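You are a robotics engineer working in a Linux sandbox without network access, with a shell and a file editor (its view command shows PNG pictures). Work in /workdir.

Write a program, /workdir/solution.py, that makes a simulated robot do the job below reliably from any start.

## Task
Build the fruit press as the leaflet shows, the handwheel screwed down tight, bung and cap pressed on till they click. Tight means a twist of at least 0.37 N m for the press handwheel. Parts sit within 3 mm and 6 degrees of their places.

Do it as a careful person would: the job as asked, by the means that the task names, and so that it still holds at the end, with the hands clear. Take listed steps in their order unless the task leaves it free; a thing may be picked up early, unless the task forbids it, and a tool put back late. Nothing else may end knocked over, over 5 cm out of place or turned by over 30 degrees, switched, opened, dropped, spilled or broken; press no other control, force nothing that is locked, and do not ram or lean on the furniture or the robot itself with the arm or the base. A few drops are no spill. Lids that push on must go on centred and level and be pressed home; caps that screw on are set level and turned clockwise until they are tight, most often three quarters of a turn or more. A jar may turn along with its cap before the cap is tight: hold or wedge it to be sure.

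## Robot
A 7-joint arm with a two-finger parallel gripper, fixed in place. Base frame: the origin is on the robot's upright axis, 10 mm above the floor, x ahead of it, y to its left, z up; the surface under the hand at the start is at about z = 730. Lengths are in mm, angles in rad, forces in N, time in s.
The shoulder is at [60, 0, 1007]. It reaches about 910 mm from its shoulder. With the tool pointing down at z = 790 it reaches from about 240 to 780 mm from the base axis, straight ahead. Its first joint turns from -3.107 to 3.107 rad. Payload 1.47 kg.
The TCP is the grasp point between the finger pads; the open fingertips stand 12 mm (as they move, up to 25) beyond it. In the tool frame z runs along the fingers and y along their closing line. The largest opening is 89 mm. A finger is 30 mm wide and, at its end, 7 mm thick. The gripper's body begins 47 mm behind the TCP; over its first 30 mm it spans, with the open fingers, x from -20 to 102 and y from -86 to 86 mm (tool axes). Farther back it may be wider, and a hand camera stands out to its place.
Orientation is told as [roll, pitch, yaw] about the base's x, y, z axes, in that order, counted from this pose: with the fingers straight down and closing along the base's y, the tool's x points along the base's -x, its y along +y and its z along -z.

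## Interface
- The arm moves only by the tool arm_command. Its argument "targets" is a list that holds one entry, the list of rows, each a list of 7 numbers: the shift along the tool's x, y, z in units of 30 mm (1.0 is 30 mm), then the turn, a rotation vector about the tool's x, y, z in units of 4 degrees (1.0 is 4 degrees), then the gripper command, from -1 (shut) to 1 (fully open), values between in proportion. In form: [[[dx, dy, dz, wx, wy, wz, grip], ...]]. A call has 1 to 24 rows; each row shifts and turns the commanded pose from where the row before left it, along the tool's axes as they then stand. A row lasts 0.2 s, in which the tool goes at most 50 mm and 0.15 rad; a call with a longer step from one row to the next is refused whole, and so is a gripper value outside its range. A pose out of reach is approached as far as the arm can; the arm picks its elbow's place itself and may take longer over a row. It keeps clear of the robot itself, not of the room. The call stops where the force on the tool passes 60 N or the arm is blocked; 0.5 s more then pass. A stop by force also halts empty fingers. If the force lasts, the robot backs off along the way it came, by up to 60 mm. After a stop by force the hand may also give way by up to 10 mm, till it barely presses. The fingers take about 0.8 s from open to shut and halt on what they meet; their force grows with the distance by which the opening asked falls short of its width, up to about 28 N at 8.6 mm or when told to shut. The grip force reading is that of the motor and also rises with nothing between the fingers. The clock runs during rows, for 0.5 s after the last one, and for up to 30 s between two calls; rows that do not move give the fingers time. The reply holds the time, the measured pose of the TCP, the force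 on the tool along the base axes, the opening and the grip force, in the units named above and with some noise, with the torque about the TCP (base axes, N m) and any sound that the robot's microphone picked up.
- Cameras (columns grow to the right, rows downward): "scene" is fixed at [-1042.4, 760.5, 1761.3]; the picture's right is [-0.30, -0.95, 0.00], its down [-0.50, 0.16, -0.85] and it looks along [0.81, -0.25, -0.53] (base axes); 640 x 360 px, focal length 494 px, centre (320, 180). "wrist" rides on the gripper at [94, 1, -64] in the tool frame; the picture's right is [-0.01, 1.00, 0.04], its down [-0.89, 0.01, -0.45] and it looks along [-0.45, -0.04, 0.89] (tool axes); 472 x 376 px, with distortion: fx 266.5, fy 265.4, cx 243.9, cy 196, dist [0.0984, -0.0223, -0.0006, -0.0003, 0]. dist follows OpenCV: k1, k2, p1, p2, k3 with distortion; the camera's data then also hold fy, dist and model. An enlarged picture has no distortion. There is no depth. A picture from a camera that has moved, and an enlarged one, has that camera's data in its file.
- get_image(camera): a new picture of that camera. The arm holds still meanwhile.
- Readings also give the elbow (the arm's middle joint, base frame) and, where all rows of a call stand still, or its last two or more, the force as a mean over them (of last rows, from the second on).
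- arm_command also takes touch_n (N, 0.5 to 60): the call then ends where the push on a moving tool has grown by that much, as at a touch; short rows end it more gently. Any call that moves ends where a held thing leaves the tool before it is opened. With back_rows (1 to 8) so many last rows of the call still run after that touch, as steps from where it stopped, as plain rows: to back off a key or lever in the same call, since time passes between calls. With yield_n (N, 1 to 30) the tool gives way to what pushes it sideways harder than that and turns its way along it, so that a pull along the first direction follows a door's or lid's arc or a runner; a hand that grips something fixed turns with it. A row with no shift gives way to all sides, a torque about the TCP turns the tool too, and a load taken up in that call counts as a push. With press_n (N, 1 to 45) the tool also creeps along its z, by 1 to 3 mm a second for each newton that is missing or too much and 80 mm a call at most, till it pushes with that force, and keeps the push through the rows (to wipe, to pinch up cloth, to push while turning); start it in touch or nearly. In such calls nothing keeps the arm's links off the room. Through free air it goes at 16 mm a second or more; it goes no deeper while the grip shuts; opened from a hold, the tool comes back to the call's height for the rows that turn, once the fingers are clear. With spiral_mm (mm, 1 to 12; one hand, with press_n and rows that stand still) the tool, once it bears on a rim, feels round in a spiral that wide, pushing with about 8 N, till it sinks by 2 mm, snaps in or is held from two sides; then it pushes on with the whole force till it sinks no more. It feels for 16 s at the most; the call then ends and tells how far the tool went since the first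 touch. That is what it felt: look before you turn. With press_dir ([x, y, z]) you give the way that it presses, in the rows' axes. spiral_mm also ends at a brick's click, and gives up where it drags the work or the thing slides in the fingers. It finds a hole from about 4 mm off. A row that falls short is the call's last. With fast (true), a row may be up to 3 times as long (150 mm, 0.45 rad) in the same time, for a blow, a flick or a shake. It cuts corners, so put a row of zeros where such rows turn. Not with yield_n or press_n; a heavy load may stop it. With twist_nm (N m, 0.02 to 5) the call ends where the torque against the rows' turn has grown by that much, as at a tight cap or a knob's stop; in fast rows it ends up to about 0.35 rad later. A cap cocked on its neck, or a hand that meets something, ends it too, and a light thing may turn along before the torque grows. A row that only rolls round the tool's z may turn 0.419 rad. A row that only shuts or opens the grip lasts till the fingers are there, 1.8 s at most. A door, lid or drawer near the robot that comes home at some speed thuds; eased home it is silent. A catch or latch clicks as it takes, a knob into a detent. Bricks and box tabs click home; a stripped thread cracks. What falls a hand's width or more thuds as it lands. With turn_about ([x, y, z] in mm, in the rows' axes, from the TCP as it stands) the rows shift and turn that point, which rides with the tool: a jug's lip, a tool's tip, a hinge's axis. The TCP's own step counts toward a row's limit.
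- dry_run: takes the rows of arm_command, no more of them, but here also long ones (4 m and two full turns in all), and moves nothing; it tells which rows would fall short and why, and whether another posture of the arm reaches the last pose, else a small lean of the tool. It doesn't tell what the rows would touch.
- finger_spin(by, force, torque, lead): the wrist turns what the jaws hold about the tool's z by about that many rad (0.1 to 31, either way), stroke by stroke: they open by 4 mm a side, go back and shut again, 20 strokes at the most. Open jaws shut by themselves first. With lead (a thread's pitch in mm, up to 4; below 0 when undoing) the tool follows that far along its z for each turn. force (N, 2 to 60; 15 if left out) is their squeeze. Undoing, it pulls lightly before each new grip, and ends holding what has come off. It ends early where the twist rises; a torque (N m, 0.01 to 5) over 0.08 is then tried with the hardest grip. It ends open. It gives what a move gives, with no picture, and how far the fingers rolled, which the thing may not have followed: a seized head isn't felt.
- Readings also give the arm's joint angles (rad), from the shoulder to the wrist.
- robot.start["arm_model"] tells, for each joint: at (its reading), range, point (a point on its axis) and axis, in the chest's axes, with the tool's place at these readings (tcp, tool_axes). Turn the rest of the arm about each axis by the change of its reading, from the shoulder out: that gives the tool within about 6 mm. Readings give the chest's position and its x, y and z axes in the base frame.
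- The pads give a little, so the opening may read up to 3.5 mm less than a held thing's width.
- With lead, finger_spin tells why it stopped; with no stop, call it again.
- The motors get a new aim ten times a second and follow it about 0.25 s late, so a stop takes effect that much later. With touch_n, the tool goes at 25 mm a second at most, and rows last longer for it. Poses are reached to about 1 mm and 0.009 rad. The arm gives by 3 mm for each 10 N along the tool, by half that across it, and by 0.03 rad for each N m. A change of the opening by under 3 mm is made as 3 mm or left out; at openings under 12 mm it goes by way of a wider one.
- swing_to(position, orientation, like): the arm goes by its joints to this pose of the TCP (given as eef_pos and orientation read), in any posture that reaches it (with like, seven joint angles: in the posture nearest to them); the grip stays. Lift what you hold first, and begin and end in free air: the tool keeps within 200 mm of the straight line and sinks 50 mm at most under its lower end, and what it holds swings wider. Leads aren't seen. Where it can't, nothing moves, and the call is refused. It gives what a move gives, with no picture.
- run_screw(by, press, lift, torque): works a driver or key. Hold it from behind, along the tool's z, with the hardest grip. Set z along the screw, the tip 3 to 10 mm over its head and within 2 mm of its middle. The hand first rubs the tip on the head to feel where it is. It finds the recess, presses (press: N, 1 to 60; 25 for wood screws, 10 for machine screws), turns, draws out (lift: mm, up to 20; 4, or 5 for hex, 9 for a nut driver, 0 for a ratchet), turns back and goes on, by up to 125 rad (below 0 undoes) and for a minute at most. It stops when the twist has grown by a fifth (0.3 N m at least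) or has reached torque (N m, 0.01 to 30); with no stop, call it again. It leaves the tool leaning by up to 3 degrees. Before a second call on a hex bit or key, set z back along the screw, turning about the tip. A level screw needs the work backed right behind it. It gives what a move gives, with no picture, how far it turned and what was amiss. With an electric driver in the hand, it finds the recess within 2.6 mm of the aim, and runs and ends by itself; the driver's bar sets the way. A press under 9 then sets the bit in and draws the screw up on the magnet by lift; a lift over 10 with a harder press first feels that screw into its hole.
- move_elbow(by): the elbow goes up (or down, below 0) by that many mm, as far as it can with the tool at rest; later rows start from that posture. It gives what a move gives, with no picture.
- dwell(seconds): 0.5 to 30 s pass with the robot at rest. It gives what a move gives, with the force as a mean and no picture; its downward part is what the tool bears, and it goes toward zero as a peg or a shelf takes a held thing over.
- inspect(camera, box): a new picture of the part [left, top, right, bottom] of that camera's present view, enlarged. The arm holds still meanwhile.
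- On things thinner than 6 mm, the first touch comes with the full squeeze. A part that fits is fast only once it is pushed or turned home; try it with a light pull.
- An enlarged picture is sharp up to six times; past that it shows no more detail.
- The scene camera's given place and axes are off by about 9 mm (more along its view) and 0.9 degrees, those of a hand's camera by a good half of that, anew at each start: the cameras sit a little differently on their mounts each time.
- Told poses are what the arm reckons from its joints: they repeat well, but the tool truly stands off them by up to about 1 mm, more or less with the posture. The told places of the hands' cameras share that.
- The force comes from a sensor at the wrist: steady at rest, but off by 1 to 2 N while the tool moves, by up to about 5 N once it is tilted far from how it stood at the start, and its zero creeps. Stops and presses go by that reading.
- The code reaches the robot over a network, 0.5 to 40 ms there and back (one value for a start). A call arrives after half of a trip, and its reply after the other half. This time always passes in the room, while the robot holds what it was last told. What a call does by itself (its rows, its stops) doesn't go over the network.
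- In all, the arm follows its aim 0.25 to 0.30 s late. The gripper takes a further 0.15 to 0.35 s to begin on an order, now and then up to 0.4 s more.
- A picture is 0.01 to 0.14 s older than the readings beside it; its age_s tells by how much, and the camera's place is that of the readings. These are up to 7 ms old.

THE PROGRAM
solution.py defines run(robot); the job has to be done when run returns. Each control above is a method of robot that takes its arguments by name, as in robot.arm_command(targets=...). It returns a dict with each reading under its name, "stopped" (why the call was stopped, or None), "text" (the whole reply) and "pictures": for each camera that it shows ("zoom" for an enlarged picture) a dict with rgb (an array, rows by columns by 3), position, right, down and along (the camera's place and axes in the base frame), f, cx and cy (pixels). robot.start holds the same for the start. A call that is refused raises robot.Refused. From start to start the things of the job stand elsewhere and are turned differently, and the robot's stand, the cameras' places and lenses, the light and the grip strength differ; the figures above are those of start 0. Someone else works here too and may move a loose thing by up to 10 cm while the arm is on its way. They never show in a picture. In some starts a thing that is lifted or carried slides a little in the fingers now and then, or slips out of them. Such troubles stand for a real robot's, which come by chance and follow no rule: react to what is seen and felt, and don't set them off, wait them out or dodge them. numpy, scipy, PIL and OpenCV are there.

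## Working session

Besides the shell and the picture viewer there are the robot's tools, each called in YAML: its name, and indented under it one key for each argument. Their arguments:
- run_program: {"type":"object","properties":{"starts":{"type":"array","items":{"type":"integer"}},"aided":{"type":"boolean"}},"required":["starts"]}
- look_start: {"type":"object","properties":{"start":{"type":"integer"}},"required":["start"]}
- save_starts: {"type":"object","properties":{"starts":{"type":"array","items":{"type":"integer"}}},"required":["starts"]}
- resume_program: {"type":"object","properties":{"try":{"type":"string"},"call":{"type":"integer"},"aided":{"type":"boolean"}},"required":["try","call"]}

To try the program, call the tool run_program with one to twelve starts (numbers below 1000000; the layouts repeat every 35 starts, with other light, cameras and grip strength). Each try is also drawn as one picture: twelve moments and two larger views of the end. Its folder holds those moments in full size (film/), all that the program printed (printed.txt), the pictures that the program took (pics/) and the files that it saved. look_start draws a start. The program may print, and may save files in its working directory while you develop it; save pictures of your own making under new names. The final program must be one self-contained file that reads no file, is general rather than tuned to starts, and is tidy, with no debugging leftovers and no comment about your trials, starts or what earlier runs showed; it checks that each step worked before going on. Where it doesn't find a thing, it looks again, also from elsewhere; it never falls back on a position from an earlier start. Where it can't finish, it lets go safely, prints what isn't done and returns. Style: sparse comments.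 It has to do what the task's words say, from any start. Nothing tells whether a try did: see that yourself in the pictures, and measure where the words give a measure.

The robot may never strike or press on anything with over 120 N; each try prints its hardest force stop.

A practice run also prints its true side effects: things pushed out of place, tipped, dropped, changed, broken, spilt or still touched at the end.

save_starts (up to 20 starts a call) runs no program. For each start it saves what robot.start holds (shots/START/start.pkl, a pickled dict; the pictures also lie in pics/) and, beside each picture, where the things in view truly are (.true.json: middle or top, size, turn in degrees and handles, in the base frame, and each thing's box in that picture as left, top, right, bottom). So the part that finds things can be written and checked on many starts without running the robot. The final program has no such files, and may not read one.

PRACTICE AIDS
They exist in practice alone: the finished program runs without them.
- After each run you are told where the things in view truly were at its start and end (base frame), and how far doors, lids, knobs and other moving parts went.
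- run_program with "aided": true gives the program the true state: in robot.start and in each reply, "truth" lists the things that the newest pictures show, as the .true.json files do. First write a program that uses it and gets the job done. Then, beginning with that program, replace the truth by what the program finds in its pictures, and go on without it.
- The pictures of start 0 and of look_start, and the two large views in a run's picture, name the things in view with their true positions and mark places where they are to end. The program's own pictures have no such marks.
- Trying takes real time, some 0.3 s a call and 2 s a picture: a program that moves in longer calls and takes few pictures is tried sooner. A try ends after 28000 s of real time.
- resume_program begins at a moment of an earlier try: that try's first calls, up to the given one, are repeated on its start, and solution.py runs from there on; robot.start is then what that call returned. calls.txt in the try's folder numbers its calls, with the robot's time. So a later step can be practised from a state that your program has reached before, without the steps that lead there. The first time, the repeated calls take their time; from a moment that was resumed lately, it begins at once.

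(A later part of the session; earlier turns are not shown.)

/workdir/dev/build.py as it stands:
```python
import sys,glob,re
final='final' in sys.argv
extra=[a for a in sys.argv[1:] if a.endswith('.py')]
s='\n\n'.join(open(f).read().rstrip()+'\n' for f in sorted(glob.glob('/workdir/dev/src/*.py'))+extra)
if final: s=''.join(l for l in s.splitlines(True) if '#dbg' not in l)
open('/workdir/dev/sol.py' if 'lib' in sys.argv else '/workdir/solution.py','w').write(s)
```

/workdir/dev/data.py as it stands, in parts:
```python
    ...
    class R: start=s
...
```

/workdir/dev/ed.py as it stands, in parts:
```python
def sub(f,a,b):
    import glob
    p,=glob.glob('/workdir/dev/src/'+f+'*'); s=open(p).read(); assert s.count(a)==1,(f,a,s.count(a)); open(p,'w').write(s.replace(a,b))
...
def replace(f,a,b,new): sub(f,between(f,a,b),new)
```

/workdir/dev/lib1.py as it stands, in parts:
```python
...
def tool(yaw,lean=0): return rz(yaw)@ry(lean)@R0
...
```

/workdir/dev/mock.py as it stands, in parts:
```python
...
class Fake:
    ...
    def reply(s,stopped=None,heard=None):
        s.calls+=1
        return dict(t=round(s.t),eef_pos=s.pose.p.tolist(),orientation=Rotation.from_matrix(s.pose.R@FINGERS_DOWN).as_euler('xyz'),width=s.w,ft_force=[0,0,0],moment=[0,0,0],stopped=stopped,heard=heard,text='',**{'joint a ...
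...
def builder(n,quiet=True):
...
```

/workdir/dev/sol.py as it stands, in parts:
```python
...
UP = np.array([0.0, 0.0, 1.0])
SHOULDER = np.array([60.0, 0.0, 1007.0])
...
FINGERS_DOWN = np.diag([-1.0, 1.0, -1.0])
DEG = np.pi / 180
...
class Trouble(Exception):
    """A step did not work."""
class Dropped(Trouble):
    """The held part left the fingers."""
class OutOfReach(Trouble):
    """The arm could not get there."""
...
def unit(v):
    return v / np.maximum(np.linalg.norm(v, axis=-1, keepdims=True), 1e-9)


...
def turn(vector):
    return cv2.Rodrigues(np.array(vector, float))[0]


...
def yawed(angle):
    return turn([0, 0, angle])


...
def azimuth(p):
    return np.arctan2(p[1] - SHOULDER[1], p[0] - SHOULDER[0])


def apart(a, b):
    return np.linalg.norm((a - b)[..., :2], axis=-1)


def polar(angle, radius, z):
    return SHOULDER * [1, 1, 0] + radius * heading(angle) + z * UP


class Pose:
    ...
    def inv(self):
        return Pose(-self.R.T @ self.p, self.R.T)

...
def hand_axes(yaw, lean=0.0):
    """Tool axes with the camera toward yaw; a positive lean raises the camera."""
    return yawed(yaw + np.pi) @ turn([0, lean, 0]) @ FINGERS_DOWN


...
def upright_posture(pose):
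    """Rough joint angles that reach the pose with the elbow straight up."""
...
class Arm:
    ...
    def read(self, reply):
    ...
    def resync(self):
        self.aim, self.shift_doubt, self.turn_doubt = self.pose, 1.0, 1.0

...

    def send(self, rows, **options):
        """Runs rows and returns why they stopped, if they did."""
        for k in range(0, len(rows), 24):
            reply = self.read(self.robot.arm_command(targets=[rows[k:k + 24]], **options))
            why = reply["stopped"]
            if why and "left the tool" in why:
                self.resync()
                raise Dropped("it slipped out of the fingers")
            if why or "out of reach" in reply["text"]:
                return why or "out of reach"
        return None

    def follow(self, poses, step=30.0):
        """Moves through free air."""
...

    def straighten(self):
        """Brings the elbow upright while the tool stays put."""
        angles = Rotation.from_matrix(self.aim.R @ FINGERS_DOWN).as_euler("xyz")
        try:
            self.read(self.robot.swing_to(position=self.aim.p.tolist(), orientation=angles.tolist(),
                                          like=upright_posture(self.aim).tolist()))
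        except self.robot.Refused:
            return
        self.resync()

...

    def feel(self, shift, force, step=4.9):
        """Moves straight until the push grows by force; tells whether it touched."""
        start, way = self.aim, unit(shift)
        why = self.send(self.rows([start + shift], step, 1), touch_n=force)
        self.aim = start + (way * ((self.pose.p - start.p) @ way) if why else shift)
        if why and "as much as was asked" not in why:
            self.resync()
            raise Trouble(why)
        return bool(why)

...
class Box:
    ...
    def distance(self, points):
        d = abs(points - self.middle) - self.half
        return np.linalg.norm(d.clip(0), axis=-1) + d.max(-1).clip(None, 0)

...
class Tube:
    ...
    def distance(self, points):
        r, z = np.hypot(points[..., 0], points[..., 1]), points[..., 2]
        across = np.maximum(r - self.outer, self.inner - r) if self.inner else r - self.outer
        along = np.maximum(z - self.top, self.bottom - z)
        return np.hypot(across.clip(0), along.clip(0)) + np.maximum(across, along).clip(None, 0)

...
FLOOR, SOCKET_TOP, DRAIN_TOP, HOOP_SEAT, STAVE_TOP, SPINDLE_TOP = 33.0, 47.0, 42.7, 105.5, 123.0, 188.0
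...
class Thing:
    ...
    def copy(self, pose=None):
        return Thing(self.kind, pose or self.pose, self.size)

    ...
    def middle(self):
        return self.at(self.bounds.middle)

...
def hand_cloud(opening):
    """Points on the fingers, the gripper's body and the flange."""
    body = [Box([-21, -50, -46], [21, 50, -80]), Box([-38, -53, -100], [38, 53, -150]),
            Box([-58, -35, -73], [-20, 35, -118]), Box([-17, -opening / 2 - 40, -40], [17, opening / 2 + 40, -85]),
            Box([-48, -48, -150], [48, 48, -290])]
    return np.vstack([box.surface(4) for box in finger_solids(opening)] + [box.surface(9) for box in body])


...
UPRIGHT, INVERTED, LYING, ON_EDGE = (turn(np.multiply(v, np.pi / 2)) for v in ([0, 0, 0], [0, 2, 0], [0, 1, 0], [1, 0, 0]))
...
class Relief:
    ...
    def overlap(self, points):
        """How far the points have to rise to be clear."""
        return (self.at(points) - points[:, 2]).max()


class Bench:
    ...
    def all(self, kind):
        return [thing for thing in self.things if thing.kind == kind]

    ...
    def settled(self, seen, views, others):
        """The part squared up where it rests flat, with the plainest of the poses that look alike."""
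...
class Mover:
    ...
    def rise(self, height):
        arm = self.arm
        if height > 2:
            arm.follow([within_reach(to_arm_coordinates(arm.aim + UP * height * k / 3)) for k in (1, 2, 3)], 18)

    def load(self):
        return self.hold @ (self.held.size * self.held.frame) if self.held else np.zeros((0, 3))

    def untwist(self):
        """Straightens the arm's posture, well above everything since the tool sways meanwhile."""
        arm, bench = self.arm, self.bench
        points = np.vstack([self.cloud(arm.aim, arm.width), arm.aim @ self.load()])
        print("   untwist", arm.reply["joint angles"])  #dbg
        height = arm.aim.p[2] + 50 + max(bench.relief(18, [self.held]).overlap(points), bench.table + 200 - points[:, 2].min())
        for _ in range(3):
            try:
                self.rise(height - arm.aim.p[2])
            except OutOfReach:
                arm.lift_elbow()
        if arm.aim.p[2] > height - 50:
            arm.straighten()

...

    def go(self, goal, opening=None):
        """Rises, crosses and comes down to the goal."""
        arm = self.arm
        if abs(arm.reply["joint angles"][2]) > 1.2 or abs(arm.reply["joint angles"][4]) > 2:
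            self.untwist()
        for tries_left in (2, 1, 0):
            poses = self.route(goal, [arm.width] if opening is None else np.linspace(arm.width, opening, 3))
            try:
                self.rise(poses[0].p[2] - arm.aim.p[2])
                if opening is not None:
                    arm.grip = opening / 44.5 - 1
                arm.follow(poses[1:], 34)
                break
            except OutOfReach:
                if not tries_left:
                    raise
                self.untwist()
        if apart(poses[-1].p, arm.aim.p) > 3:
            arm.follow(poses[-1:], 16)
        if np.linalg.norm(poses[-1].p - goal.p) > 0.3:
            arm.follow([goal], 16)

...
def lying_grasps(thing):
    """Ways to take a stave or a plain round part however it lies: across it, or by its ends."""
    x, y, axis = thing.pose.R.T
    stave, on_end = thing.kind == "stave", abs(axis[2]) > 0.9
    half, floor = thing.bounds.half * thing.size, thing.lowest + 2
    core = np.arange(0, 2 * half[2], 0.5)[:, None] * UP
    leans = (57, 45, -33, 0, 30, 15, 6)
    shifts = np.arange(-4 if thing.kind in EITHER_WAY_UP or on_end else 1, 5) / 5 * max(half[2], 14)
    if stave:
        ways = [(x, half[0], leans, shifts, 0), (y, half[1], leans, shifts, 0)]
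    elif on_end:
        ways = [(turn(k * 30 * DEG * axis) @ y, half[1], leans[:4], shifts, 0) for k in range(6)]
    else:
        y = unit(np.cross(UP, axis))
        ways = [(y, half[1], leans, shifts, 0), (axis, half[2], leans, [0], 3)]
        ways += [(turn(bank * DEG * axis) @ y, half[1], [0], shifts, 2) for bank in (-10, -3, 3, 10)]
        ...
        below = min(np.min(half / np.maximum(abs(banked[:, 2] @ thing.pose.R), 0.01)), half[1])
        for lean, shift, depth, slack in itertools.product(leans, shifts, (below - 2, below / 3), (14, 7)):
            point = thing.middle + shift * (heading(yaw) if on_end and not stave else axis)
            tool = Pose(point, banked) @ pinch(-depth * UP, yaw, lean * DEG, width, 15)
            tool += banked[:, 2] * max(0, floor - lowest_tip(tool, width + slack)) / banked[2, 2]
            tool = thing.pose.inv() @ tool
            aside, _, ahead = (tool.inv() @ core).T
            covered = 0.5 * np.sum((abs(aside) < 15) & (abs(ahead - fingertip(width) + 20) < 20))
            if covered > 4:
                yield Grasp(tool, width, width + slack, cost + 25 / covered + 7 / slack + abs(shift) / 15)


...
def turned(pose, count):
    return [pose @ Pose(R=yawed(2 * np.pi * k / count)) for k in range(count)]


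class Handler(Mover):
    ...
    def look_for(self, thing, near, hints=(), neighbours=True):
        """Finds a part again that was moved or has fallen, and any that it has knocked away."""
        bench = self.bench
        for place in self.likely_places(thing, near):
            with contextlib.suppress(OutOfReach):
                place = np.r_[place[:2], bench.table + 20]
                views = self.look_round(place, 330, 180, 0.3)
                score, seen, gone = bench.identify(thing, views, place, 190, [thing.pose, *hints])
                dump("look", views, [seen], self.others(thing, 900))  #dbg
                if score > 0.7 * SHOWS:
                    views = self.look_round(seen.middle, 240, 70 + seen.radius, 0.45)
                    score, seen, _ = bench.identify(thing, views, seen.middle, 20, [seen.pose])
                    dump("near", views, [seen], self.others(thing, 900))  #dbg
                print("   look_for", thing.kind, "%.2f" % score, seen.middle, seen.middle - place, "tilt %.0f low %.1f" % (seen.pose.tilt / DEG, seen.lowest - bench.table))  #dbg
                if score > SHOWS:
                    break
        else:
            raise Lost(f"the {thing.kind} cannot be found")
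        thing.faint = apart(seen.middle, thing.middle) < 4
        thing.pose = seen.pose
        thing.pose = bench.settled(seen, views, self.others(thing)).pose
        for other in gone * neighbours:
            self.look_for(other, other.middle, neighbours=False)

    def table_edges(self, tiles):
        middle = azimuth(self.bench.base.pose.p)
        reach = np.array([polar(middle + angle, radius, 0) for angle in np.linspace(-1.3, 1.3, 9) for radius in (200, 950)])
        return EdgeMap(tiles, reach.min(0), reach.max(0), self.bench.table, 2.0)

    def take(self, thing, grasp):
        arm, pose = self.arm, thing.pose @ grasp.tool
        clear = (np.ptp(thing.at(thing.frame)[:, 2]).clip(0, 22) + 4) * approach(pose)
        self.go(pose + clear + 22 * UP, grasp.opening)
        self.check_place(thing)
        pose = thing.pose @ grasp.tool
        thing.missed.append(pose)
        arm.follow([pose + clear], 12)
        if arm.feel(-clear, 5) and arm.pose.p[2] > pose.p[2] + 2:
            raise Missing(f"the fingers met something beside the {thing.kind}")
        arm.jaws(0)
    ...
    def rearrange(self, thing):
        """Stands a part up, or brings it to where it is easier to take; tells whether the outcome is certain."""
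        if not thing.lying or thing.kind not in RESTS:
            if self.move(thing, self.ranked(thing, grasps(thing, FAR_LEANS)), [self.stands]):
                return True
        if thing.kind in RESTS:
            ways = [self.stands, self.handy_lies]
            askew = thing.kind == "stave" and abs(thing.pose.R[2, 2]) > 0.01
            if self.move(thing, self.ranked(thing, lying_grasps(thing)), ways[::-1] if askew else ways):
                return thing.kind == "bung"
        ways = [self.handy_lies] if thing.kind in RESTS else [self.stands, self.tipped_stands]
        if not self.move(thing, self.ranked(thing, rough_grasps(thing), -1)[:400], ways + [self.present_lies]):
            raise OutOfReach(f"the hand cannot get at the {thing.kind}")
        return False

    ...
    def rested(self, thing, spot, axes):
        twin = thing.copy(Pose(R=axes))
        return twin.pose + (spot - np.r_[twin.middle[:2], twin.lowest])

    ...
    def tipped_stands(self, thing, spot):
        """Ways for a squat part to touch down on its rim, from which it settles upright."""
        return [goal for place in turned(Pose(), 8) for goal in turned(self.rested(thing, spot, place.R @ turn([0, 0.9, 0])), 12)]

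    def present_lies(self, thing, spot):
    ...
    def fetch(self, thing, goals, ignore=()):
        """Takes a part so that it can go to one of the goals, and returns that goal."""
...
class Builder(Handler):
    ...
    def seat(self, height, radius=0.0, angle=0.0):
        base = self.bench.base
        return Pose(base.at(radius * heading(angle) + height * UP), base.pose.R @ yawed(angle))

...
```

```bash
cd /workdir; awk '/^cap [0-9]/{f=1} f' runs/052_start21/printed.txt | grep -v "^eef_pos\|^orientation\|^ft_force\|^moment\|^width\|^grasp_force\|^elbow\|identify" | head -70 | cut -c1-200; head -20 runs/052_start21/printed.txt | cut -c1-150
```

```text
cap 0.18 [ 478.4 -324.7  749.3]
drain grid 0.24 [ 696.6 -236.6  747.4]
   untwist [-2.421, -0.14, 1.901, 2.859, -0.26, -0.532, 0.278]
   look_for handwheel 0.47 [ 577.5 -258.6  746.5] [  0.8   0.1 -13.4] tilt 1 low -2.3
   look_for bung 0.47 [487.5 -17.3 747.4] [  0.8   0.4 -12.5] tilt 89 low -2.3
grid 203.8
   plan 4.4 [ -0.4 676.5 774.4   1.1   0.6  -0.3] [  0.3 492.4 850.6   1.7   0.7   0.1]
   check drain grid 0.66 [ 1.   1.2 -0.1] yaw 0.0 tilt 0.0 s 0.997 
   grip w 22.1 of 22.1 [ 0.4 -0.2  1. ] [ 0.1 -0.   0. ]
   hold 0.61 foot [0.2 0.1 0.1] turn [0. 0. 0.] s 1.001
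   base 0.48 [0.  0.1 0.1] -0.01
   probe [0. 0. 0.] False [-0.3 -0.4 -6. ] [-0.3  0.4 -0.9]
   lower -0.2 [-0.1  0.  -1.1]
stave 240.0
   plan 1.9 [  0.7 484.5 840.8  -0.7  -0.3  -0.3] [  0.3 437.1 866.1   1.5   0.4  -0. ]
   check stave 0.57 [-1.6  1.2  0.4] yaw 1.0 tilt 0.5 s 1.007 
   grip w 9.7 of 9.4 [-0.4  0.1 -0.1] [-0.4 -0.3  0. ]
   untwist [-1.175, -0.274, 1.943, 2.473, -0.183, 0.244, 0.958]
   hold 0.54 foot [ 1.8 -0.6 -0.7] turn [-0.2 -0.3 -0.1] s 1.000
   base 0.41 [ 0.2 -0.  -0.1] 0.02
   probe [0. 0. 0.] False [ 0.  -0.3 -6.4] [-0.4 -0.2 -0.2]
   lower -0.1 [-0.7 -0.2  0.4]
stave 270.9
   plan 1.9 [  0.8 439.  840.8  -0.8  -0.3  -0.3] [  0.3 439.8 866.1  -1.   -0.4  -0.2]
   check stave 0.68 [ 0.3  0.3 -0.4] yaw 0.2 tilt 0.2 s 0.993 
   grip w 9.7 of 9.4 [-0.2 -0.2 -0.3] [-0.1 -0.3  0.2]
   hold 0.73 foot [ 0.7 -0.5 -0.2] turn [-0.2 -0.1 -0.1] s 1.002
   base 0.41 [1.  0.3 0. ] -0.04
   probe [0. 0. 0.] True [ 0.2  0.7 -1.1] [-0.3 -0.3 -0.1]
   hold 0.69 foot [-0.2 -0.7  0.1] turn [-0.2 -0.1 -0.1] s 1.003
   base 0.42 [ 1.   0.4 -0. ] -0.05
   probe [0. 0. 0.] True [ 0.3  0.3 -1.4] [ 0.1 -0.4  0.3]
   hold 0.67 foot [ 0.3 -0.4 -0. ] turn [-0.1  0.1 -0. ] s 1.001
   base 0.41 [ 1.1  0.2 -0. ] -0.03
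   probe [1.4 0.  0. ] True [ 1.   1.4 -0.7] [-0.2 -0.4 -0.2]
   probe [0.7 1.2 0. ] True [-0.3  1.7 -0.7] [-0.2 -0.6  0.1]
   probe [-0.7  1.2  0. ] True [-0.9  0.7 -0.5] [ 0.2 -0.3  0.1]
   probe [-1.4  0.   0. ] True [-0.4 -0.3 -1. ] [-0.3 -0.4  0.5]
   probe [-0.7 -1.2  0. ] False [ 0.5 -1.7 -7.8] [-0.1 -0.1 -0.4]
   lower 0.6 [-0.3 -0.3  0.6]
stave 329.9
   plan 2.3 [  0.8 509.8 840.8  -0.7  -0.3  -0.3] [  0.2 461.1 866.1  -0.3  -0.1  -0.4]
   check stave 0.57 [0.7 0.5 0.1] yaw 1.3 tilt 0.2 s 1.001 
   grip w 9.7 of 9.4 [0.2 0.3 0. ] [-0.3 -0.1  0.2]
   hold 0.72 foot [-0.1 -0.1 -0.1] turn [-0.  -0.3 -0. ] s 1.001
   base 0.42 [ 0.8 -0.1 -0. ] -0.00
   probe [0. 0. 0.] False [ 0.5 -0.1 -7. ] [-0.3 -0.2  0. ]
   lower 0.7 [-0.3 -0.1  0.3]
stave 355.7
   plan 2.3 [  0.8 466.8 840.8  -0.8  -0.3  -0.3] [  0.2 494.  866.1   0.3   0.1  -0.4]
   check stave 0.60 [ 0.3  0.9 -0.1] yaw 0.7 tilt 0.6 s 0.998 
   grip w 9.7 of 9.4 [-0.1 -0.3 -0.1] [-0.6 -0.1  0. ]
DROP stave 12
   heard thud 369.9
stave: practice drop
   look_for stave 0.60 [451.2 173.1 798.6] [-78.2   5.5  38.7] tilt 86 low 42.9
   plan 10.6 [  0.4 402.9 826.1  -0.1  -0.   -0.5] [  0.6 618.4 778.   -1.8  -0.6   0.1]
   check stave 0.56 [ 0.5 -0.1  0.2] yaw 0.4 tilt 85.9 s 1.003 twin 0.45
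   grip w 9.7 of 8.8 [-0.1  0.3 -0.1] [-0.2 -0.1  0.1]
   hold 0.64 foot [0.6 0.6 0.2] turn [ 0.1 -0.2 -0. ] s 1.001
   down [ 0.4 -0.  -1.2]
   untwist [-0.115, 0.827, 1.279, 1.216, -0.784, 1.609, -1.175]
   look_for stave 0.57 [563.7 349.5 751.3] [ 0.1  1.3 -8.6] tilt 90 low -1.7
   plan 4.7 [  0.6 613.1 771.4   1.4  -0.6   0.1] [  0.6 593.6 783.1  -0.1  -0.1  -1. ]
   check stave 0.63 [-1.6  0.9 -0.4] yaw 0.5 tilt 90.2 s 0.997 twin 0.62
   grip w 9.7 of 8.8 [ 0.1 -0.3 -0.4] [-0.3  0.1  0.1]
   hold 0.72 foot [ 1.1 -0.  -0.4] turn [ 0.  -0.2  0. ] s 0.996
   down [ 0.3  0.6 -0.8]
   look_for stave 0.55 [563.  348.9 780.2] [-0.5  0.6 20.3] tilt 0 low -1.6
   plan 2.4 [  0.6 601.4 834.9  -0.   -0.   -0.4] [  0.2 494.  866.1   0.3   0.1  -0.4]
   untwist [-0.401, -0.492, 1.258, 2.073, -0.197, 1.201, 1.588]
cal 3436 [  0.1  -5.9  -4.8 -10.6   7.8  -3.7 739.9] 0.42
   find_base 0.68
full rack 0.13 [411.5 387.8 784.7]
hoop 0.19 [ 492.3 -123.3  749.5]
pressing plate 0.21 [629.8 -50.2 768. ]
block 0.15 [374.3 580.3 749.3]
block 0.14 [815.3  64.7 749.3]
handwheel 0.08 [ 576.7 -258.7  748.3]
thrust ring 0.14 [412.7  69.4 743.6]
bung 0.07 [486.7 -17.7 749.4]
cap 0.18 [ 478.4 -324.7  749.3]
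drain grid 0.24 [ 696.6 -236.6  747.4]
   identify ['0.47', '0.47', '0.47', '0.39', '0.48', '0.47', '0.48'] []
   untwist [-2.421, -0.14, 1.901, 2.859, -0.26, -0.532, 0.278]
   identify ['0.47', '0.46', '0.47', '0.47', '0.47', '0.47', '0.47'] []
   look_for handwheel 0.47 [ 577.5 -258.6  746.5] [  0.8   0.1 -13.4] tilt 1 low -2.3
   identify ['0.46', '0.46', '0.44', '0.45', '0.47', '0.41', '0.39'] []
   identify ['0.47', '0.47', '0.44', '0.47', '0.44', '0.11', '0.46'] []
   look_for bung 0.47 [487.5 -17.3 747.4] [  0.8   0.4 -12.5] tilt 89 low -2.3
```

```bash
cd /workdir; sed -n 151,262p runs/052_start22/printed.txt | grep -v "^eef_pos\|^orientation\|^ft_force\|^moment\|^width\|^grasp_force\|^elbow\|identify" | cut -c1-200
```

```text
cap 1028.6
   plan 2.0 [  0.  491.5 773.7  -1.6   0.    0. ] [  0.3 544.9 951.1   0.1   0.    0. ]
   check cap 0.57 [-0.5 -0.8 -0.4] yaw 0.0 tilt 0.0 s 0.991 
   grip w 22.0 of 21.2 [ 0.2  0.2 -0.2] [-0.8  0.8 -0. ]
DROP cap 2
cap: practice drop
   look_for cap 0.42 [514.2  -2.  752.3] [-43.1 -25.1 -10. ] tilt 92 low -0.9
   plan 6.7 [ -0.  433.3 770.7   0.3   0.3  -1. ] [ -0.  593.7 773.8   1.1  -0.5   0.3]
   check cap 0.52 [ 1.5  0.2 -0. ] yaw 0.3 tilt 90.0 s 0.997 twin 0.49
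   grip w 21.1 of 20.8 [-0.7  0.1  0.6] [-1.2  0.6  0.2]
   untwist [0.377, 0.253, -0.49, 2.686, 2.634, 0.833, -2.883]
   follow stopped: t: 1109.5
joint angles: [2.541, -1.271, -1.571, 1.45, 1.587, -1.651, -3.058]
out of reach, approached as far as the arm can: row 9 (row 9: joint 6, 7 at its end (1 is at the shoulder); short by 4.0 mm and 0.017 rad
   untwist [2.541, -1.271, -1.571, 1.45, 1.587, -1.651, -3.058]
   follow stopped: t: 1111.4
joint angles: [2.539, -1.232, -1.576, 1.452, 1.618, -1.649, -3.058]
out of reach, approached as far as the arm can: row 2 (row 2: joint 6, 7 at its end (1 is at the shoulder); short by 16.0 mm and 0.0 rad
   follow stopped: t: 1113.2
joint angles: [2.55, -1.216, -1.566, 1.426, 1.63, -1.669, -3.065]
out of reach, approached as far as the arm can: row 2 (row 2: joint 6, 7 at its end (1 is at the shoulder); short by 15.0 mm and 0.0 rad)

   follow stopped: t: 1115.1
joint angles: [2.548, -1.171, -1.583, 1.426, 1.669, -1.655, -3.067]
out of reach, approached as far as the arm can: row 2 (row 2: joint 6, 7 at its end (1 is at the shoulder); short by 13.0 mm and 0.0 rad)

   follow stopped: t: 1116.8
joint angles: [2.545, -1.171, -1.581, 1.433, 1.67, -1.655, -3.063]
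out of reach, approached as far as the arm can: row 1 (row 1: joint 6, 7 at its end (1 is at the shoulder); short by 11.0 mm and 0.105 rad)
   untwist [2.545, -1.171, -1.581, 1.433, 1.67, -1.655, -3.063]
   follow stopped: t: 1117.6
joint angles: [2.545, -1.159, -1.574, 1.435, 1.672, -1.662, -3.053]
out of reach, approached as far as the arm can: row 1 (row 1: joint 6, 7 at its end (1 is at the shoulder); short by 9.0 mm and 0.0 rad)
   follow stopped: t: 1119.3
joint angles: [2.548, -1.133, -1.588, 1.422, 1.7, -1.656, -3.061]
out of reach, approached as far as the arm can: row 1 (row 1: joint 6, 7 at its end (1 is at the shoulder); short by 8.0 mm and 0.0 rad)
j
   follow stopped: t: 1121.0
joint angles: [2.548, -1.124, -1.58, 1.415, 1.707, -1.665, -3.067]
out of reach, approached as far as the arm can: row 1 (row 1: joint 6, 7 at its end (1 is at the shoulder); short by 8.0 mm and 0.0 rad)

   follow stopped: t: 1122.7
joint angles: [2.546, -1.124, -1.578, 1.422, 1.707, -1.665, -3.063]
out of reach, approached as far as the arm can: row 1 (row 1: joint 6, 7 at its end (1 is at the shoulder); short by 12.0 mm and 0.105 r
cap: out of reach
   untwist [2.546, -1.124, -1.578, 1.422, 1.707, -1.665, -3.063]
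   follow stopped: t: 1124.8
```

```bash
cd /workdir; awk '/DROP cap/{f=1} f' runs/052_start21/printed.txt | grep -v "^eef_pos\|^orientation\|^ft_force\|^moment\|^width\|^grasp_force\|^elbow\|identify\|^ *$" | head -70 | cut -c1-170
```

```text
DROP cap 6
cap: practice drop
   look_for cap 0.43 [ 533.2 -197.7  746.8] [-17.3 -31.1 -13. ] tilt 94 low -3.2
   plan 6.1 [ -0.4 511.4 773.4  -0.4  -0.1  -0.2] [ -0.3 601.2 773.4   0.7   0.2  -0.2]
   check cap 0.55 [ 0.8 -1.1 -0.2] yaw 0.3 tilt 90.0 s 0.994 twin 0.47
   grip w 20.0 of 19.6 [-0.2  0.3  0.9] [-0.3 -0.7  0.6]
   hold 0.49 foot [-0.3  0.  -0.5] turn [ 0.  0. -0.] s 0.992
   down [-0.3 -0.4 -0.5]
   untwist [-1.264, 0.108, 0.895, 2.388, -2.808, 0.063, 2.7]
   look_for cap 0.38 [ 633.3 -182.2  747.7] [ -0.3  -0.5 -12.1] tilt 94 low -2.4
   plan 10.4 [ -0.3 585.  768.3   0.7   0.6  -0.8] [ -0.3 607.6 770.9  -1.2   0.5   0.2]
   check cap 0.57 [-0.   1.1 -0.2] yaw 1.1 tilt 90.0 s 0.991 twin 0.51
   grip w 0.0 of 19.6 [-1.  -0.1  0.2] [-0.2 -0.7  0.2]
cap: the fingers did not close on the cap
   look_for cap 0.44 [ 644.6 -173.5  747.1] [ 11.4   8.4 -12.7] tilt 92 low -2.9
   plan 2.4 [ -0.3 609.6 768.1  -1.5  -0.1  -0. ] [ -0.3 599.8 768.1  -0.1  -0.   -0.1]
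   check cap 0.49 [ 0.2 -1.3 -0.3] yaw 1.0 tilt 90.0 s 0.991 twin 0.42
   grip w 20.0 of 19.6 [-0.3 -0.2  0.1] [-0.5 -0.7  0.5]
   hold 0.44 foot [-0.2  0.1 -0.4] turn [ 0.  0. -0.] s 0.994
   down [ 0.7 -0.6 -0.7]
   untwist [1.545, -0.37, -1.806, 2.21, -0.63, 0.62, 0.457]
   look_for cap 0.42 [ 633.6 -181.8  746.3] [ -0.   -0.1 -13.5] tilt 95 low -4.1
   plan 15.3 [ -0.3 580.2 768.3  -0.1  -0.1  -1. ] [ -0.3 607.6 770.9  -1.2   0.5   0.2]
   check cap 0.58 [ 0.2  0.4 -0.2] yaw 0.9 tilt 90.0 s 0.990 twin 0.54
   grip w 0.0 of 19.6 [-0.4  0.1 -0. ] [-0.3 -0.5 -0.1]
cap: the fingers did not close on the cap
   look_for cap 0.36 [ 655.2 -171.5  748.9] [ 21.5  10.4 -11. ] tilt 89 low -1.3
   plan 2.1 [ -0.3 618.1 768.1  -0.6  -0.1  -0.1] [ -0.3 599.8 768.1  -0.1  -0.   -0.1]
   check cap 0.52 [ 0.7 -0.5 -0.2] yaw 1.4 tilt 90.0 s 0.993 twin 0.48
   grip w 20.0 of 19.6 [ 0.1 -0.   0.1] [-0.9 -0.7  0.5]
   hold 0.46 foot [-0.1  0.1 -0.3] turn [ 0.  0. -0.] s 0.996
   down [ 0.4 -0.  -0.4]
   untwist [0.819, 0.326, -1.286, 2.744, -0.625, -0.581, 0.663]
   look_for cap 0.45 [ 632.9 -181.8  746.8] [ -0.6  -0.1 -13.1] tilt 93 low -3.5
   plan 15.3 [ -0.3 579.6 768.3  -0.1  -0.1  -1. ] [ -0.3 607.6 770.9  -1.2   0.5   0.2]
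   check cap 0.58 [ 0.6  0.7 -0.2] yaw 1.2 tilt 90.0 s 0.990 twin 0.52
   grip w 0.0 of 19.6 [-0.6  0.1  0.4] [-0.7 -0.9  0.2]
cap: the fingers did not close on the cap
   look_for cap 0.40 [ 656.6 -195.7  747.3] [ 23.1 -14.3 -12.6] tilt 94 low -3.1
   plan 2.9 [ -0.3 628.7 768.1  -1.4  -0.1  -0. ] [ -0.3 601.4 768.1  -1.7  -0.1   0. ]
   check cap 0.48 [ 0.  -1.3 -0.3] yaw 0.5 tilt 90.0 s 0.994 twin 0.53
   grip w 20.0 of 19.6 [ 0.2  0.1 -0.2] [-0.9 -0.9  0.6]
   hold 0.49 foot [ 0.1  0.  -0.8] turn [-0.  0.  0.] s 0.993
   down [ 0.7  0.4 -0.7]
   untwist [-1.052, 0.098, 0.707, 2.379, -2.878, 0.063, 2.796]
   look_for cap 0.46 [ 635.2 -179.8  747.2] [  1.6   2.  -12.7] tilt 94 low -3.2
   plan 9.0 [ -0.3 601.3 768.3   1.5   1.   -0. ] [ -0.3 607.6 770.9  -1.2   0.5   0.2]
   check cap 0.60 [-0.4  0.4 -0.2] yaw 0.6 tilt 90.0 s 0.991 twin 0.56
   grip w 20.0 of 19.6 [-0.1 -0.3  0.4] [-0.7 -1.   0.8]
   hold 0.50 foot [-0.2 -0.  -0.3] turn [-0.  0. -0.] s 0.996
   down [ 0.1 -0.1 -2.1]
   untwist [1.571, -0.347, -1.836, 2.215, -0.593, 0.6, 0.429]
   look_for cap 0.50 [ 633.9 -181.3  746.7] [  0.4   0.5 -13.2] tilt 3 low -3.2
   plan 1.5 [ -0.3 601.7 771.   -0.    0.    0. ] [  0.3 491.5 937.9  -0.1   0.    0. ]
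   check cap 0.54 [ 2.1  0.1 -0.5] yaw 0.0 tilt 0.0 s 0.989 
   grip w 20.5 of 20.0 [ 0.1 -0.3  0.3] [-0.5 -0.7  0.9]
   hold 0.40 foot [-0.   0.1 -1.4] turn [ 0. -0.  0.] s 0.986
   base 0.37 [ 1.4 -0.  -0.1] 0.00
   started [ 0.7  0.2 -3.3]
[ 0.6  0.4 -6.6] [ 2.9 -1.1 11.6]
   top 196.9 15 [-0.1 -0.3 -3.6] 20 [-0.2 -0.2 -3.7] 25 [-0.1 -0.3 -3.8] 30 [-0.1 -0.3 -3.9] 35 [-0.5 -0.4 -4.1]    heard snap 1721.8
40 [-0.6 -0.8 -5.2] top 195.5
RECOVERED cap
```

```bash
cd /workdir
ls shots | head -3; python3 - <<'EOF'
import pickle,glob
s=pickle.load(open(sorted(glob.glob('/workdir/shots/*/start.pkl'))[0],'rb'))
print([k for k in s]); print(s['arm_model']); print(s['chest position'], s['chest axes'], s['joint angles'], s['eef_pos'])
EOF
cat dev/mock.py | head -120; cat dev/ed.py; cat dev/m2.py
```

```text
0
1
10
['stopped', 'text', 't', 'eef_pos', 'orientation', 'ft_force', 'moment', 'width', 'grasp_force', 'joint angles', 'elbow', 'chest position', 'chest axes', 'pictures', 'arm_model']
{'at': [1.16012, -0.55571, -0.65589, 2.19545, -0.33441, 1.4111, -2.5049], 'range': [[-3.05433, 3.05433], [-2.02458, 2.05949], [-3.05433, 3.05433], [-0.05236, 3.15905], [-3.05433, 3.05433], [-1.65806, 3.10669], [-3.05433, 3.05433]], 'point': [[60.0, 0.0, 0.0], [60.0, 0.0, 0.0], [-1.7, -141.7, 248.9], [41.7, -122.1, 270.9], [338.3, 65.1, 289.2], [338.3, 65.1, 289.2], [399.7, 110.1, 192.3]], 'axis': [[0.0, 0.0, 1.0], [-0.9168, 0.3993, 0.0], [-0.2107, -0.4837, 0.8495], [-0.5197, 0.7915, 0.3217], [0.7948, 0.586, -0.1576], [-0.5937, 0.8047, -0.0025], [0.0026, -0.0012, -1.0]], 'slides': [False, False, False, False, False, False, False], 'tcp': [400.1, 110.0, 42.5], 'tool_axes': [[-1.0, 0.001, -0.0026], [0.001, 1.0, -0.0012], [0.0026, -0.0012, -1.0]]}
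[-0.0, -0.1, 1007.0] [[1.0, 0.0002, 0.0], [-0.0002, 1.0, 0.0], [0.0, 0.0, 1.0]] [1.161, -0.555, -0.656, 2.196, -0.335, 1.412, -2.505] [399.8, 110.0, 1049.6]
from data import *
import sol
class Fake:
    class Refused(Exception): pass
    def __init__(s,n):
        s.start=pickle.load(open(f'/workdir/shots/{n}/start.pkl','rb')); s.pose=Pose(s.start['eef_pos'],FINGERS_DOWN); s.w=89; s.t=0; s.calls=0; s.grab=0; s.b=None; s.worst=0
    def reply(s,stopped=None,heard=None):
        s.calls+=1
        return dict(t=round(s.t),eef_pos=s.pose.p.tolist(),orientation=Rotation.from_matrix(s.pose.R@FINGERS_DOWN).as_euler('xyz'),width=s.w,ft_force=[0,0,0],moment=[0,0,0],stopped=stopped,heard=heard,text='',**{'joint angles':[0]*7,'elbow':[100,0,1290]})
    def arm_command(s,targets,**o):
        assert 1<=len(targets[0])<=24
        for r in targets[0]:
            r=np.array(r); assert np.linalg.norm(r[:3])*30<=50 and (np.linalg.norm(r[3:6])*4*DEG<=.15 or not r[3:5].any()) and abs(r[6])<=1
            s.pose=s.pose@Pose(r[:3]*30,turn(r[3:6]*4*DEG)); s.t+=.2; s.w=max((r[6]+1)*44.5,s.grab if r[6]==-1 else 0)
            s.worst=max(s.worst,stretch(s.pose))
            if 'touch_n' in o and s.b.held and ((s.pose@s.b.hold)@(s.b.held.frame*s.b.held.size))[:,2].min()<s.b.bench.table: return s.reply('as much as was asked')
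        s.t+=.5; return s.reply(heard='click' if 'press_n' in o else None)
    def dry_run(s,targets): assert len(targets[0])<=24; s.calls+=1; return dict(text='')
    def swing_to(s,**k): return s.reply()
    def dwell(s,**k): return s.reply()
def builder(n,quiet=True):
    r=Fake(n); b=Builder(r); r.b=b; B=b.bench; T=loadfound(n)
    B.base=T[0]; B.size=B.base.size; B.table=T[1].pose.p[2]; rack=T[2]
    B.things=T[:2]+[Thing('rack',rack.pose,B.size)]+[Thing('stave',Pose(rack.at(q),rack.pose.R),B.size) for q in RACK_SLOTS]+T[3:]
    B.extent=cv2.convexHull(np.vstack([t.at(t.frame)[:,:2] for t in B.things]).astype(np.float32))
    az=azimuth(B.base.pose.p); r.pose=Pose(polar(az,500,1140),hand_axes(az)); b.arm.read(r.reply()); b.arm.resync()
    b.camera.zoom=lambda *a:None; sol.fit=lambda *a,**k:.5; sol.dump=lambda *a:None
    if quiet: sol.print=lambda *a,**k:None
    take=b.take
    def t2(thing,g): r.grab=g.width; take(thing,g); r.takes.append((thing.kind,g))
    b.take=t2; r.takes=[]
    return b,r
def sub(f,a,b):
    import glob
    p,=glob.glob('/workdir/dev/src/'+f+'*'); s=open(p).read(); assert s.count(a)==1,(f,a,s.count(a)); open(p,'w').write(s.replace(a,b))
def between(f,a,b):
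    import glob
    s=open(glob.glob('/workdir/dev/src/'+f+'*')[0]).read(); return s[s.index(a):s.index(b) if b else None]
def replace(f,a,b,new): sub(f,between(f,a,b),new)
import sys; sys.path.insert(0,'/workdir/dev')
from mock import *
def one(f):
  n=int(f.split('start')[1].split('/')[0]); b,r=builder(0); B=b.bench; t0=time.time()
  V,T,O=pickle.load(open(f[:-6]+'.pkl','rb')); S=sorted(glob.glob(os.path.dirname(f)+'/s[0-9]*.pkl'))
  if not O: O=pickle.load(open(S[-1],'rb'))[0]
  O=[Thing(k,Pose(p,R),s) for k,p,R,s in O]; t=Thing(T[0][0],Pose(*pickle.load(open(f,'rb'))),T[0][3])
  B.things=O+[t]; B.base=O[0]; B.size=t.size; B.table=O[0].pose.p[2]; B.mark_extent(O); b.look_for=lambda *a:None
  wf=[]; sol.print=lambda *a,**k: wf.append(a[1]) if 'work_free' in str(a[0]) else None
  try:
    if t.kind=='stave': b.fetch(t,turned(b.seat(FLOOR,SOCKET_RADIUS,-.63),2),[B.base,*B.all('stave')])
    else: b.fetch(t,turned(b.seat(SPINDLE_TOP),24))
    e=''
  except Trouble as x: e='FAIL '+str(x)
  print(f[8:-6].replace('_drop','').replace('_start','/'),len(r.takes),['%.0f/%.1f'%(g.width,g.cost) for k,g in r.takes[:-1]],*wf,e,'%.0fs'%(time.time()-t0),flush=True)
import multiprocessing as mp
cv2.setNumThreads(1)
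with mp.Pool(2) as p: p.map(one,[f for p in sys.argv[1:] for f in sorted(glob.glob('../runs/%s*.found'%p))],1)
```

```bash
cd /workdir/dev; python3 - <<'EOF'
from ed import *
replace('b_','    def straighten(self):','    def feel(self',
'''    def pose_at(self, angles):
        """Where these joint angles put the tool."""
        model = self.robot.start["arm_model"]
        pose = Pose(model["tcp"], Rotation.from_matrix(np.transpose(model["tool_axes"])).as_matrix())
        for point, axis, angle in list(zip(model["point"], model["axis"], angles - model["at"]))[::-1]:
            pose = Pose(point, turn(angle * unit(np.array(axis)))) @ Pose(point).inv() @ pose
        return pose + self.reply["chest position"]

    def swing_to(self, pose, like):
        """Moves by the joints, and tells whether the robot took that on."""
        angles = Rotation.from_matrix(pose.R @ FINGERS_DOWN).as_euler("xyz")
        try:
            self.read(self.robot.swing_to(position=pose.p.tolist(), orientation=angles.tolist(), like=like.tolist()))
        except self.robot.Refused as refusal:
            print("   swing refused", str(refusal)[:150])  #dbg
            return False
        self.resync()
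        self.check_load()
        return True

    def straighten(self):
        """Brings the elbow upright while the tool stays put."""
        return self.swing_to(self.aim, upright_posture(self.aim))

''')
sub('b_','''            if why and "left the tool" in why:
                self.resync()
                raise Dropped("it slipped out of the fingers")
''','''            self.check_load()
''')
sub('b_','''    def send(self, rows, **options):''','''    def check_load(self):
        if "left the tool" in (self.reply["stopped"] or ""):
            self.resync()
            raise Dropped("it slipped out of the fingers")

    def send(self, rows, **options):''')
replace('g_','        height = arm.aim.p[2] + 50 + max','    def go(self, goal',
'''        with contextlib.suppress(OutOfReach):
            self.rise(50 + max(bench.relief(18, [self.held]).overlap(points), bench.table + 200 - points[:, 2].min()))
            if arm.straighten():
                return
        self.unwind()

    def unwind(self):
        """Goes to the neutral posture in short swings, by a way that keeps the hand clear."""
        arm, relief = self.arm, self.bench.relief(18, [self.held])
        hand = np.vstack([self.camera_cloud, hand_cloud(round(arm.width)), self.load()])
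        first, last = np.array(arm.reply["joint angles"]), upright_posture(self.neutral())
        allowed = np.maximum(relief.overlap(arm.pose_at(first) @ hand) - 3 * np.arange(49), -50)
        limits = np.transpose(arm.robot.start["arm_model"]["range"]) + [[0.1], [-0.1]]
        for detour in np.random.default_rng(0).normal(size=(400, 7)) * np.linspace(0, 0.8, 400)[:, None]:
            via = ((first + last) / 2 + detour).clip(*limits)
            path = np.vstack([np.linspace(first, via, 25), np.linspace(via, last, 25)[1:]])
            clouds = (arm.pose_at(angles) @ hand for angles in path)
            if all(relief.overlap(cloud) <= most and apart(cloud, SHOULDER).min() > 140 for cloud, most in zip(clouds, allowed)):
                print("   unwind", detour)  #dbg
                if all(arm.swing_to(arm.pose_at(angles), angles) for angles in path[4::4]):
                    return
                break
        raise OutOfReach("the arm cannot unwind")

    def neutral(self):
        angle = azimuth(self.arm.aim.p)
        return Pose(polar(angle, 450, self.bench.table + 340) + self.load()[:, 2].max(initial=0) * UP, hand_axes(angle))

    def go_neutral(self):
        """Takes up a plain posture high over the table."""
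        self.untwist()
        self.go(self.neutral())
        self.arm.straighten()

''')
EOF
cat > e19.py <<'EOF'


def run(robot):
    b = Builder(robot); arm = b.arm; b.bench.table = 735; b.bench.things = [Thing("base", Pose([560, 100, 735]), 1.0)]
    arm.follow([arm.aim + 60 * UP]); arm.straighten()
    for bad in ([2.541, -1.271, -1.571, 1.45, 1.587, -1.6, -3.0], [0.377, 0.253, -0.49, 2.686, 2.634, 0.833, -2.883], [-1.264, 0.0, 0.895, 2.388, -2.808, 0.063, 2.7]):
        q0 = np.array(arm.reply["joint angles"]); bad = np.array(bad); via = (q0 + bad) / 2
        for k in range(3000):
            v = via + np.random.normal(size=7) * k / 3000
            path = np.vstack([np.linspace(q0, v, 9), np.linspace(v, bad, 9)[1:]])
            P = np.array([arm.pose_at(q).p for q in path])
            if P[:, 2].min() > min(980, P[-1, 2] - 5) and apart(P, SHOULDER).min() > 250: break
        print("to bad", k, P[-1], [int(arm.swing_to(arm.pose_at(q), q)) for q in path[1:]], arm.reply["joint angles"], arm.reply["t"])
        try: b.untwist()
        except Trouble as t: print("T", t)
        print("->", arm.reply["joint angles"], arm.pose.p, arm.reply["t"])
    print(" " * 2900)
EOF
python3 build.py e19.py
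```

```text
(no output)
```

run_program:
  starts: [22]

```text
start 22: the program ran to its end; ended at 85 s after 67 calls; force stops 1, the hardest at 71 N; side effects: none; picture: runs/053_start22/film.png
truly, at the start (base frame, mm): oak stave middle [492.0, 551.0, 794.0], turned 165.0 degrees; oak stave middle [481.0, 510.0, 794.0], turned 165.0 degrees; oak stave middle [470.0, 470.0, 794.0], turned 165.0 degrees; oak stave middle [459.0, 430.0, 794.0], turned 165.0 degrees; oak stave middle [449.0, 390.0, 794.0], turned 165.0 degrees; oak stave middle [553.0, 534.0, 794.0], turned 165.0 degrees; oak stave middle [542.0, 494.0, 794.0], turned 165.0 degrees; oak stave middle [531.0, 454.0, 794.0], turned 165.0 degrees; oak stave middle [521.0, 414.0, 794.0], turned 165.0 degrees; oak stave middle [510.0, 373.0, 794.0], turned 165.0 degrees; basket hoop middle [524.0, -138.0, 754.0], turned -66.0 degrees; drain grid middle [721.0, -209.0, 751.0], turned 56.0 degrees; pressing plate middle [652.0, -66.0, 773.0], turned -107.0 degrees; pressing block middle [508.0, -364.0, 753.0], turned -108.0 degrees; pressing block middle [630.0, 420.0, 753.0], turned -35.0 degrees; thrust ring middle [487.0, 315.0, 747.0], turned -106.0 degrees
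truly, at the end (base frame, mm): oak stave middle [510.0, 373.0, 794.0], turned 165.0 degrees; basket hoop middle [524.0, -138.0, 754.0], turned -66.0 degrees; drain grid middle [721.0, -209.0, 751.0], turned 56.0 degrees; pressing plate middle [652.0, -66.0, 773.0], turned -107.0 degrees; pressing block middle [508.0, -364.0, 753.0], turned -108.0 degrees; thrust ring middle [487.0, 315.0, 747.0], turned -106.0 degrees; press handwheel middle [512.0, -259.0, 752.0], turned -166.0 degrees; spindle cap middle [551.0, 8.0, 752.0], turned 179.0 degrees; drain bung middle [763.0, -22.0, 754.0], turned -73.0 degrees; fruit press pan middle [555.0, 135.0, 837.0], turned -55.0 degrees
```

```bash
cd /workdir; grep -v '^ *$' runs/053_start22/printed.txt | cut -c1-260
```

```text
to bad 0 [602.8  -6.9 890.7] [1, 1, 1, 1, 1, 1, 1, 1, 1, 1, 1, 1, 1, 1, 1, 1] [2.538, -1.234, -1.609, 1.463, 1.623, -1.564, -2.99] 21.4
   untwist [2.538, -1.234, -1.609, 1.463, 1.623, -1.564, -2.99]
   follow stopped: t: 23.4
eef_pos: [601.4, -5.9, 945.0]
orientation: [0.283, 0.051, -2.431]
ft_force: [-0.1, -0.2, -0.4]
moment: [0.03, -0.03, 0.01]
width: 88.8
grasp_force: 0.0
joint angles: [2.569, -1.182, -1.543, 1.358, 1.66, -1.651, -3.061]
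elbow: [316.0, -103.3, 1118.9]
out of reach, approached as far as the arm can: row 5 (row 5: joint 6, 7 at its end (1 is at the shoulder); short by 14.0 mm and 0.0 rad)
join
   unwind [ 0. -0.  0.  0. -0.  0.  0.]
-> [0.134, -0.101, -0.14, 1.841, -0.009, 1.398, 0.009] [ 509.9   -5.3 1075.5] 38.7
   STOPPED 54.8 the force on the tool passed its limit at 71 N (the readings are from after the stop); the [518.7  16.7 806.3] ['_run_module_as_main', '_run_code', '<module>', 'run', 'swing_to']
to bad 0 [494.5  -7.  769.4] [1, 1, 1, 1, 1, 1, 1, 1, 1, 1, 1, 1, 1, 1, 1, 1] [0.337, 0.185, -0.442, 2.662, 2.545, 0.86, -2.737] 54.8
   untwist [0.337, 0.185, -0.442, 2.662, 2.545, 0.86, -2.737]
-> [0.684, -0.391, -0.983, 2.782, -0.874, -0.45, 0.33] [ 519.3   22.9 1010.4] 62.9
to bad 14 [ 508.9 -152.4  881.1] [1, 1, 1, 1, 1, 1, 1, 1, 1, 1, 1, 1, 1, 1, 1, 1] [-0.918, 0.002, 0.548, 2.389, -2.8, 0.066, 2.69] 78.5
   untwist [-0.918, 0.002, 0.548, 2.389, -2.8, 0.066, 2.69]
-> [-0.487, -0.391, 0.152, 2.7, -0.122, 0.014, 0.073] [ 508.9 -152.1 1008.5] 84.6
```

```bash
cd /workdir/dev; python3 - <<'EOF'
from ed import *
sub('b_','''        self.resync()
        self.check_load()
        return True
''','''        self.resync()
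        self.check_load()
        if self.reply["stopped"]:
            raise Trouble(self.reply["stopped"])
        return True
''')
sub('h_','''    core = np.arange(0, 2 * half[2], 0.5)[:, None] * UP
''','''    core = np.arange(0, 2 * half[2], 0.5)[:, None] * UP
    core = core[thing.distance(thing.pose @ (core + [0, half[1], 0])) < 0.4]
''')
sub('h_','''            ways = [self.stands, self.handy_lies]
''','''            ways = [self.stands, *[self.tipped_stands] * (thing.kind == "cap"), self.handy_lies]
''')
sub('h_','''        return [goal for place in turned(Pose(), 8) for goal in turned(self.rested(thing, spot, place.R @ turn([0, 0.9, 0])), 12)]
''','''        tipped = turn([0, 0.62 * np.arctan2(*thing.bounds.half[1:]), 0])
        return [goal for place in turned(Pose(), 8) for goal in turned(self.rested(thing, spot, place.R @ tipped), 12)]
''')
sub('h_','if covered > 4:','if covered > 5:')
EOF
python3 build.py lib; cat m.py; cat > m3.py <<'EOF'
import sys; sys.path.insert(0,'/workdir/dev')
from mock import *
def one(a):
  n,kind,rest,yaw=a; b,r=builder(n); B=b.bench; t0=time.time(); t=B.all(kind)[0]
  t.pose=b.rested(t,np.r_[t.middle[:2],B.table],yawed(yaw)@rest); b.look_for=lambda th,*a:setattr(th,'pose',b.rested(th,np.r_[th.middle[:2],B.table],UPRIGHT) if th.pose.tilt<1.1 else B.settled(th.copy(),[],[]).pose)
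  try:
    b.fetch(t,turned(b.seat(SPINDLE_TOP),24)); e=''
  except Trouble as x: e='FAIL '+str(x)
  print(n,kind,int(rest[2,2].round()),yaw,len(r.takes),['%.0f/%.1f/%.0f'%(g.width,g.cost,np.arccos(-g.tool.R[2,2])/DEG) for k,g in r.takes[:-1]],e,'%.0fs'%(time.time()-t0),flush=True)
import multiprocessing as mp
cv2.setNumThreads(1)
A=[(n,'cap',LYING,y) for n in (21,22) for y in (0,1.5,3)]+[(21,'cap',INVERTED,0),(21,'block',LYING,1),(21,'thrust ring',LYING,1),(21,'drain grid',INVERTED,1),(21,'hoop',INVERTED,1),(21,'pressing plate',INVERTED,1),(21,'pressing plate',turn([0,2.15,0]),1),(21,'handwheel',LYING,1)]+[(n,'bung',LYING,y) for n in (21,22) for y in (0,1.5,3)]
with mp.Pool(2) as p: p.map(one,A,1)
EOF
timeout 550 python3 m3.py
```

```text
import sys; sys.path.insert(0,'/workdir/dev')
from mock import *
def one(n):
  b,r=builder(n,len(sys.argv)!=2); B=b.bench; t0=time.time(); out=[]
  for t,seat,f,*_ in b.steps():
    k=len(r.takes)
    try: f(t,b.seat(*seat))
    except Trouble as e: out.append('FAIL '+str(e)); b.held=None
    if t.kind=='hoop':
      aw=b.awkwardness; C=[]; b.awkwardness=lambda *a:(C.append(aw(*a)),C[-1])[1]; b.right_staves(); b.awkwardness=aw; out.append('p%.1f'%np.reshape(C,(10,4)).min(1).max())
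    if t.kind=='handwheel': t.pose=b.seat(157.5)
    if len(r.takes)-k>1: out.append(f'{t.kind}x{len(r.takes)-k}')
  print(n,round(r.worst),*out,end=' | ',flush=True)
import multiprocessing as mp
cv2.setNumThreads(1)
with mp.Pool(os.cpu_count()) as p: p.map(one,list(map(int,sys.argv[1:])) if sys.argv[1:] else [n for n in range(35) if os.path.exists(f'/tmp/found{n}.pkl')],1)
21 cap 0 0 2 ['20/2.4/90']  6s
21 cap 0 1.5 2 ['20/2.4/90']  7s
22 cap 0 0 2 ['21/4.4/90']  2s
22 cap 0 1.5 2 ['21/2.2/90']  3s
21 cap 0 3 2 ['20/2.9/45']  8s
22 cap 0 3 2 ['21/5.2/33']  5s
21 block 0 1 6 ['48/1.8/96', '48/1.8/120', '48/1.8/120', '48/1.8/120', '48/1.8/120'] FAIL no grip was found for the block 68s
21 thrust ring 0 1 6 ['32/3.8/90', '32/3.8/105', '32/3.8/105', '32/3.8/105', '32/3.8/105'] FAIL no grip was found for the thrust ring 50s
21 drain grid -1 1 0 [] FAIL the hand cannot get at the drain grid 1s
21 hoop -1 1 0 [] FAIL the hand cannot get at the hoop 2s
21 pressing plate -1 1 2 ['62/0.7/126']  2s
21 pressing plate -1 1 2 ['69/0.9/89']  3s
21 handwheel 0 1 2 ['47/4.5/52']  1s
21 bung 0 0 3 ['19/1.7/90', '19/5.1/33']  4s
21 bung 0 1.5 3 ['19/1.7/90', '19/2.3/33']  4s
21 cap -1 0 2 ['20/0.1/154']  139s
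22 bung 0 0 3 ['20/1.7/96', '20/2.2/33']  3s
21 bung 0 3 3 ['19/1.7/90', '19/2.3/33']  5s
22 bung 0 1.5 3 ['20/1.7/90', '20/4.3/33']  3s
22 bung 0 3 3 ['20/1.7/84', '20/4.3/33']  4s
```

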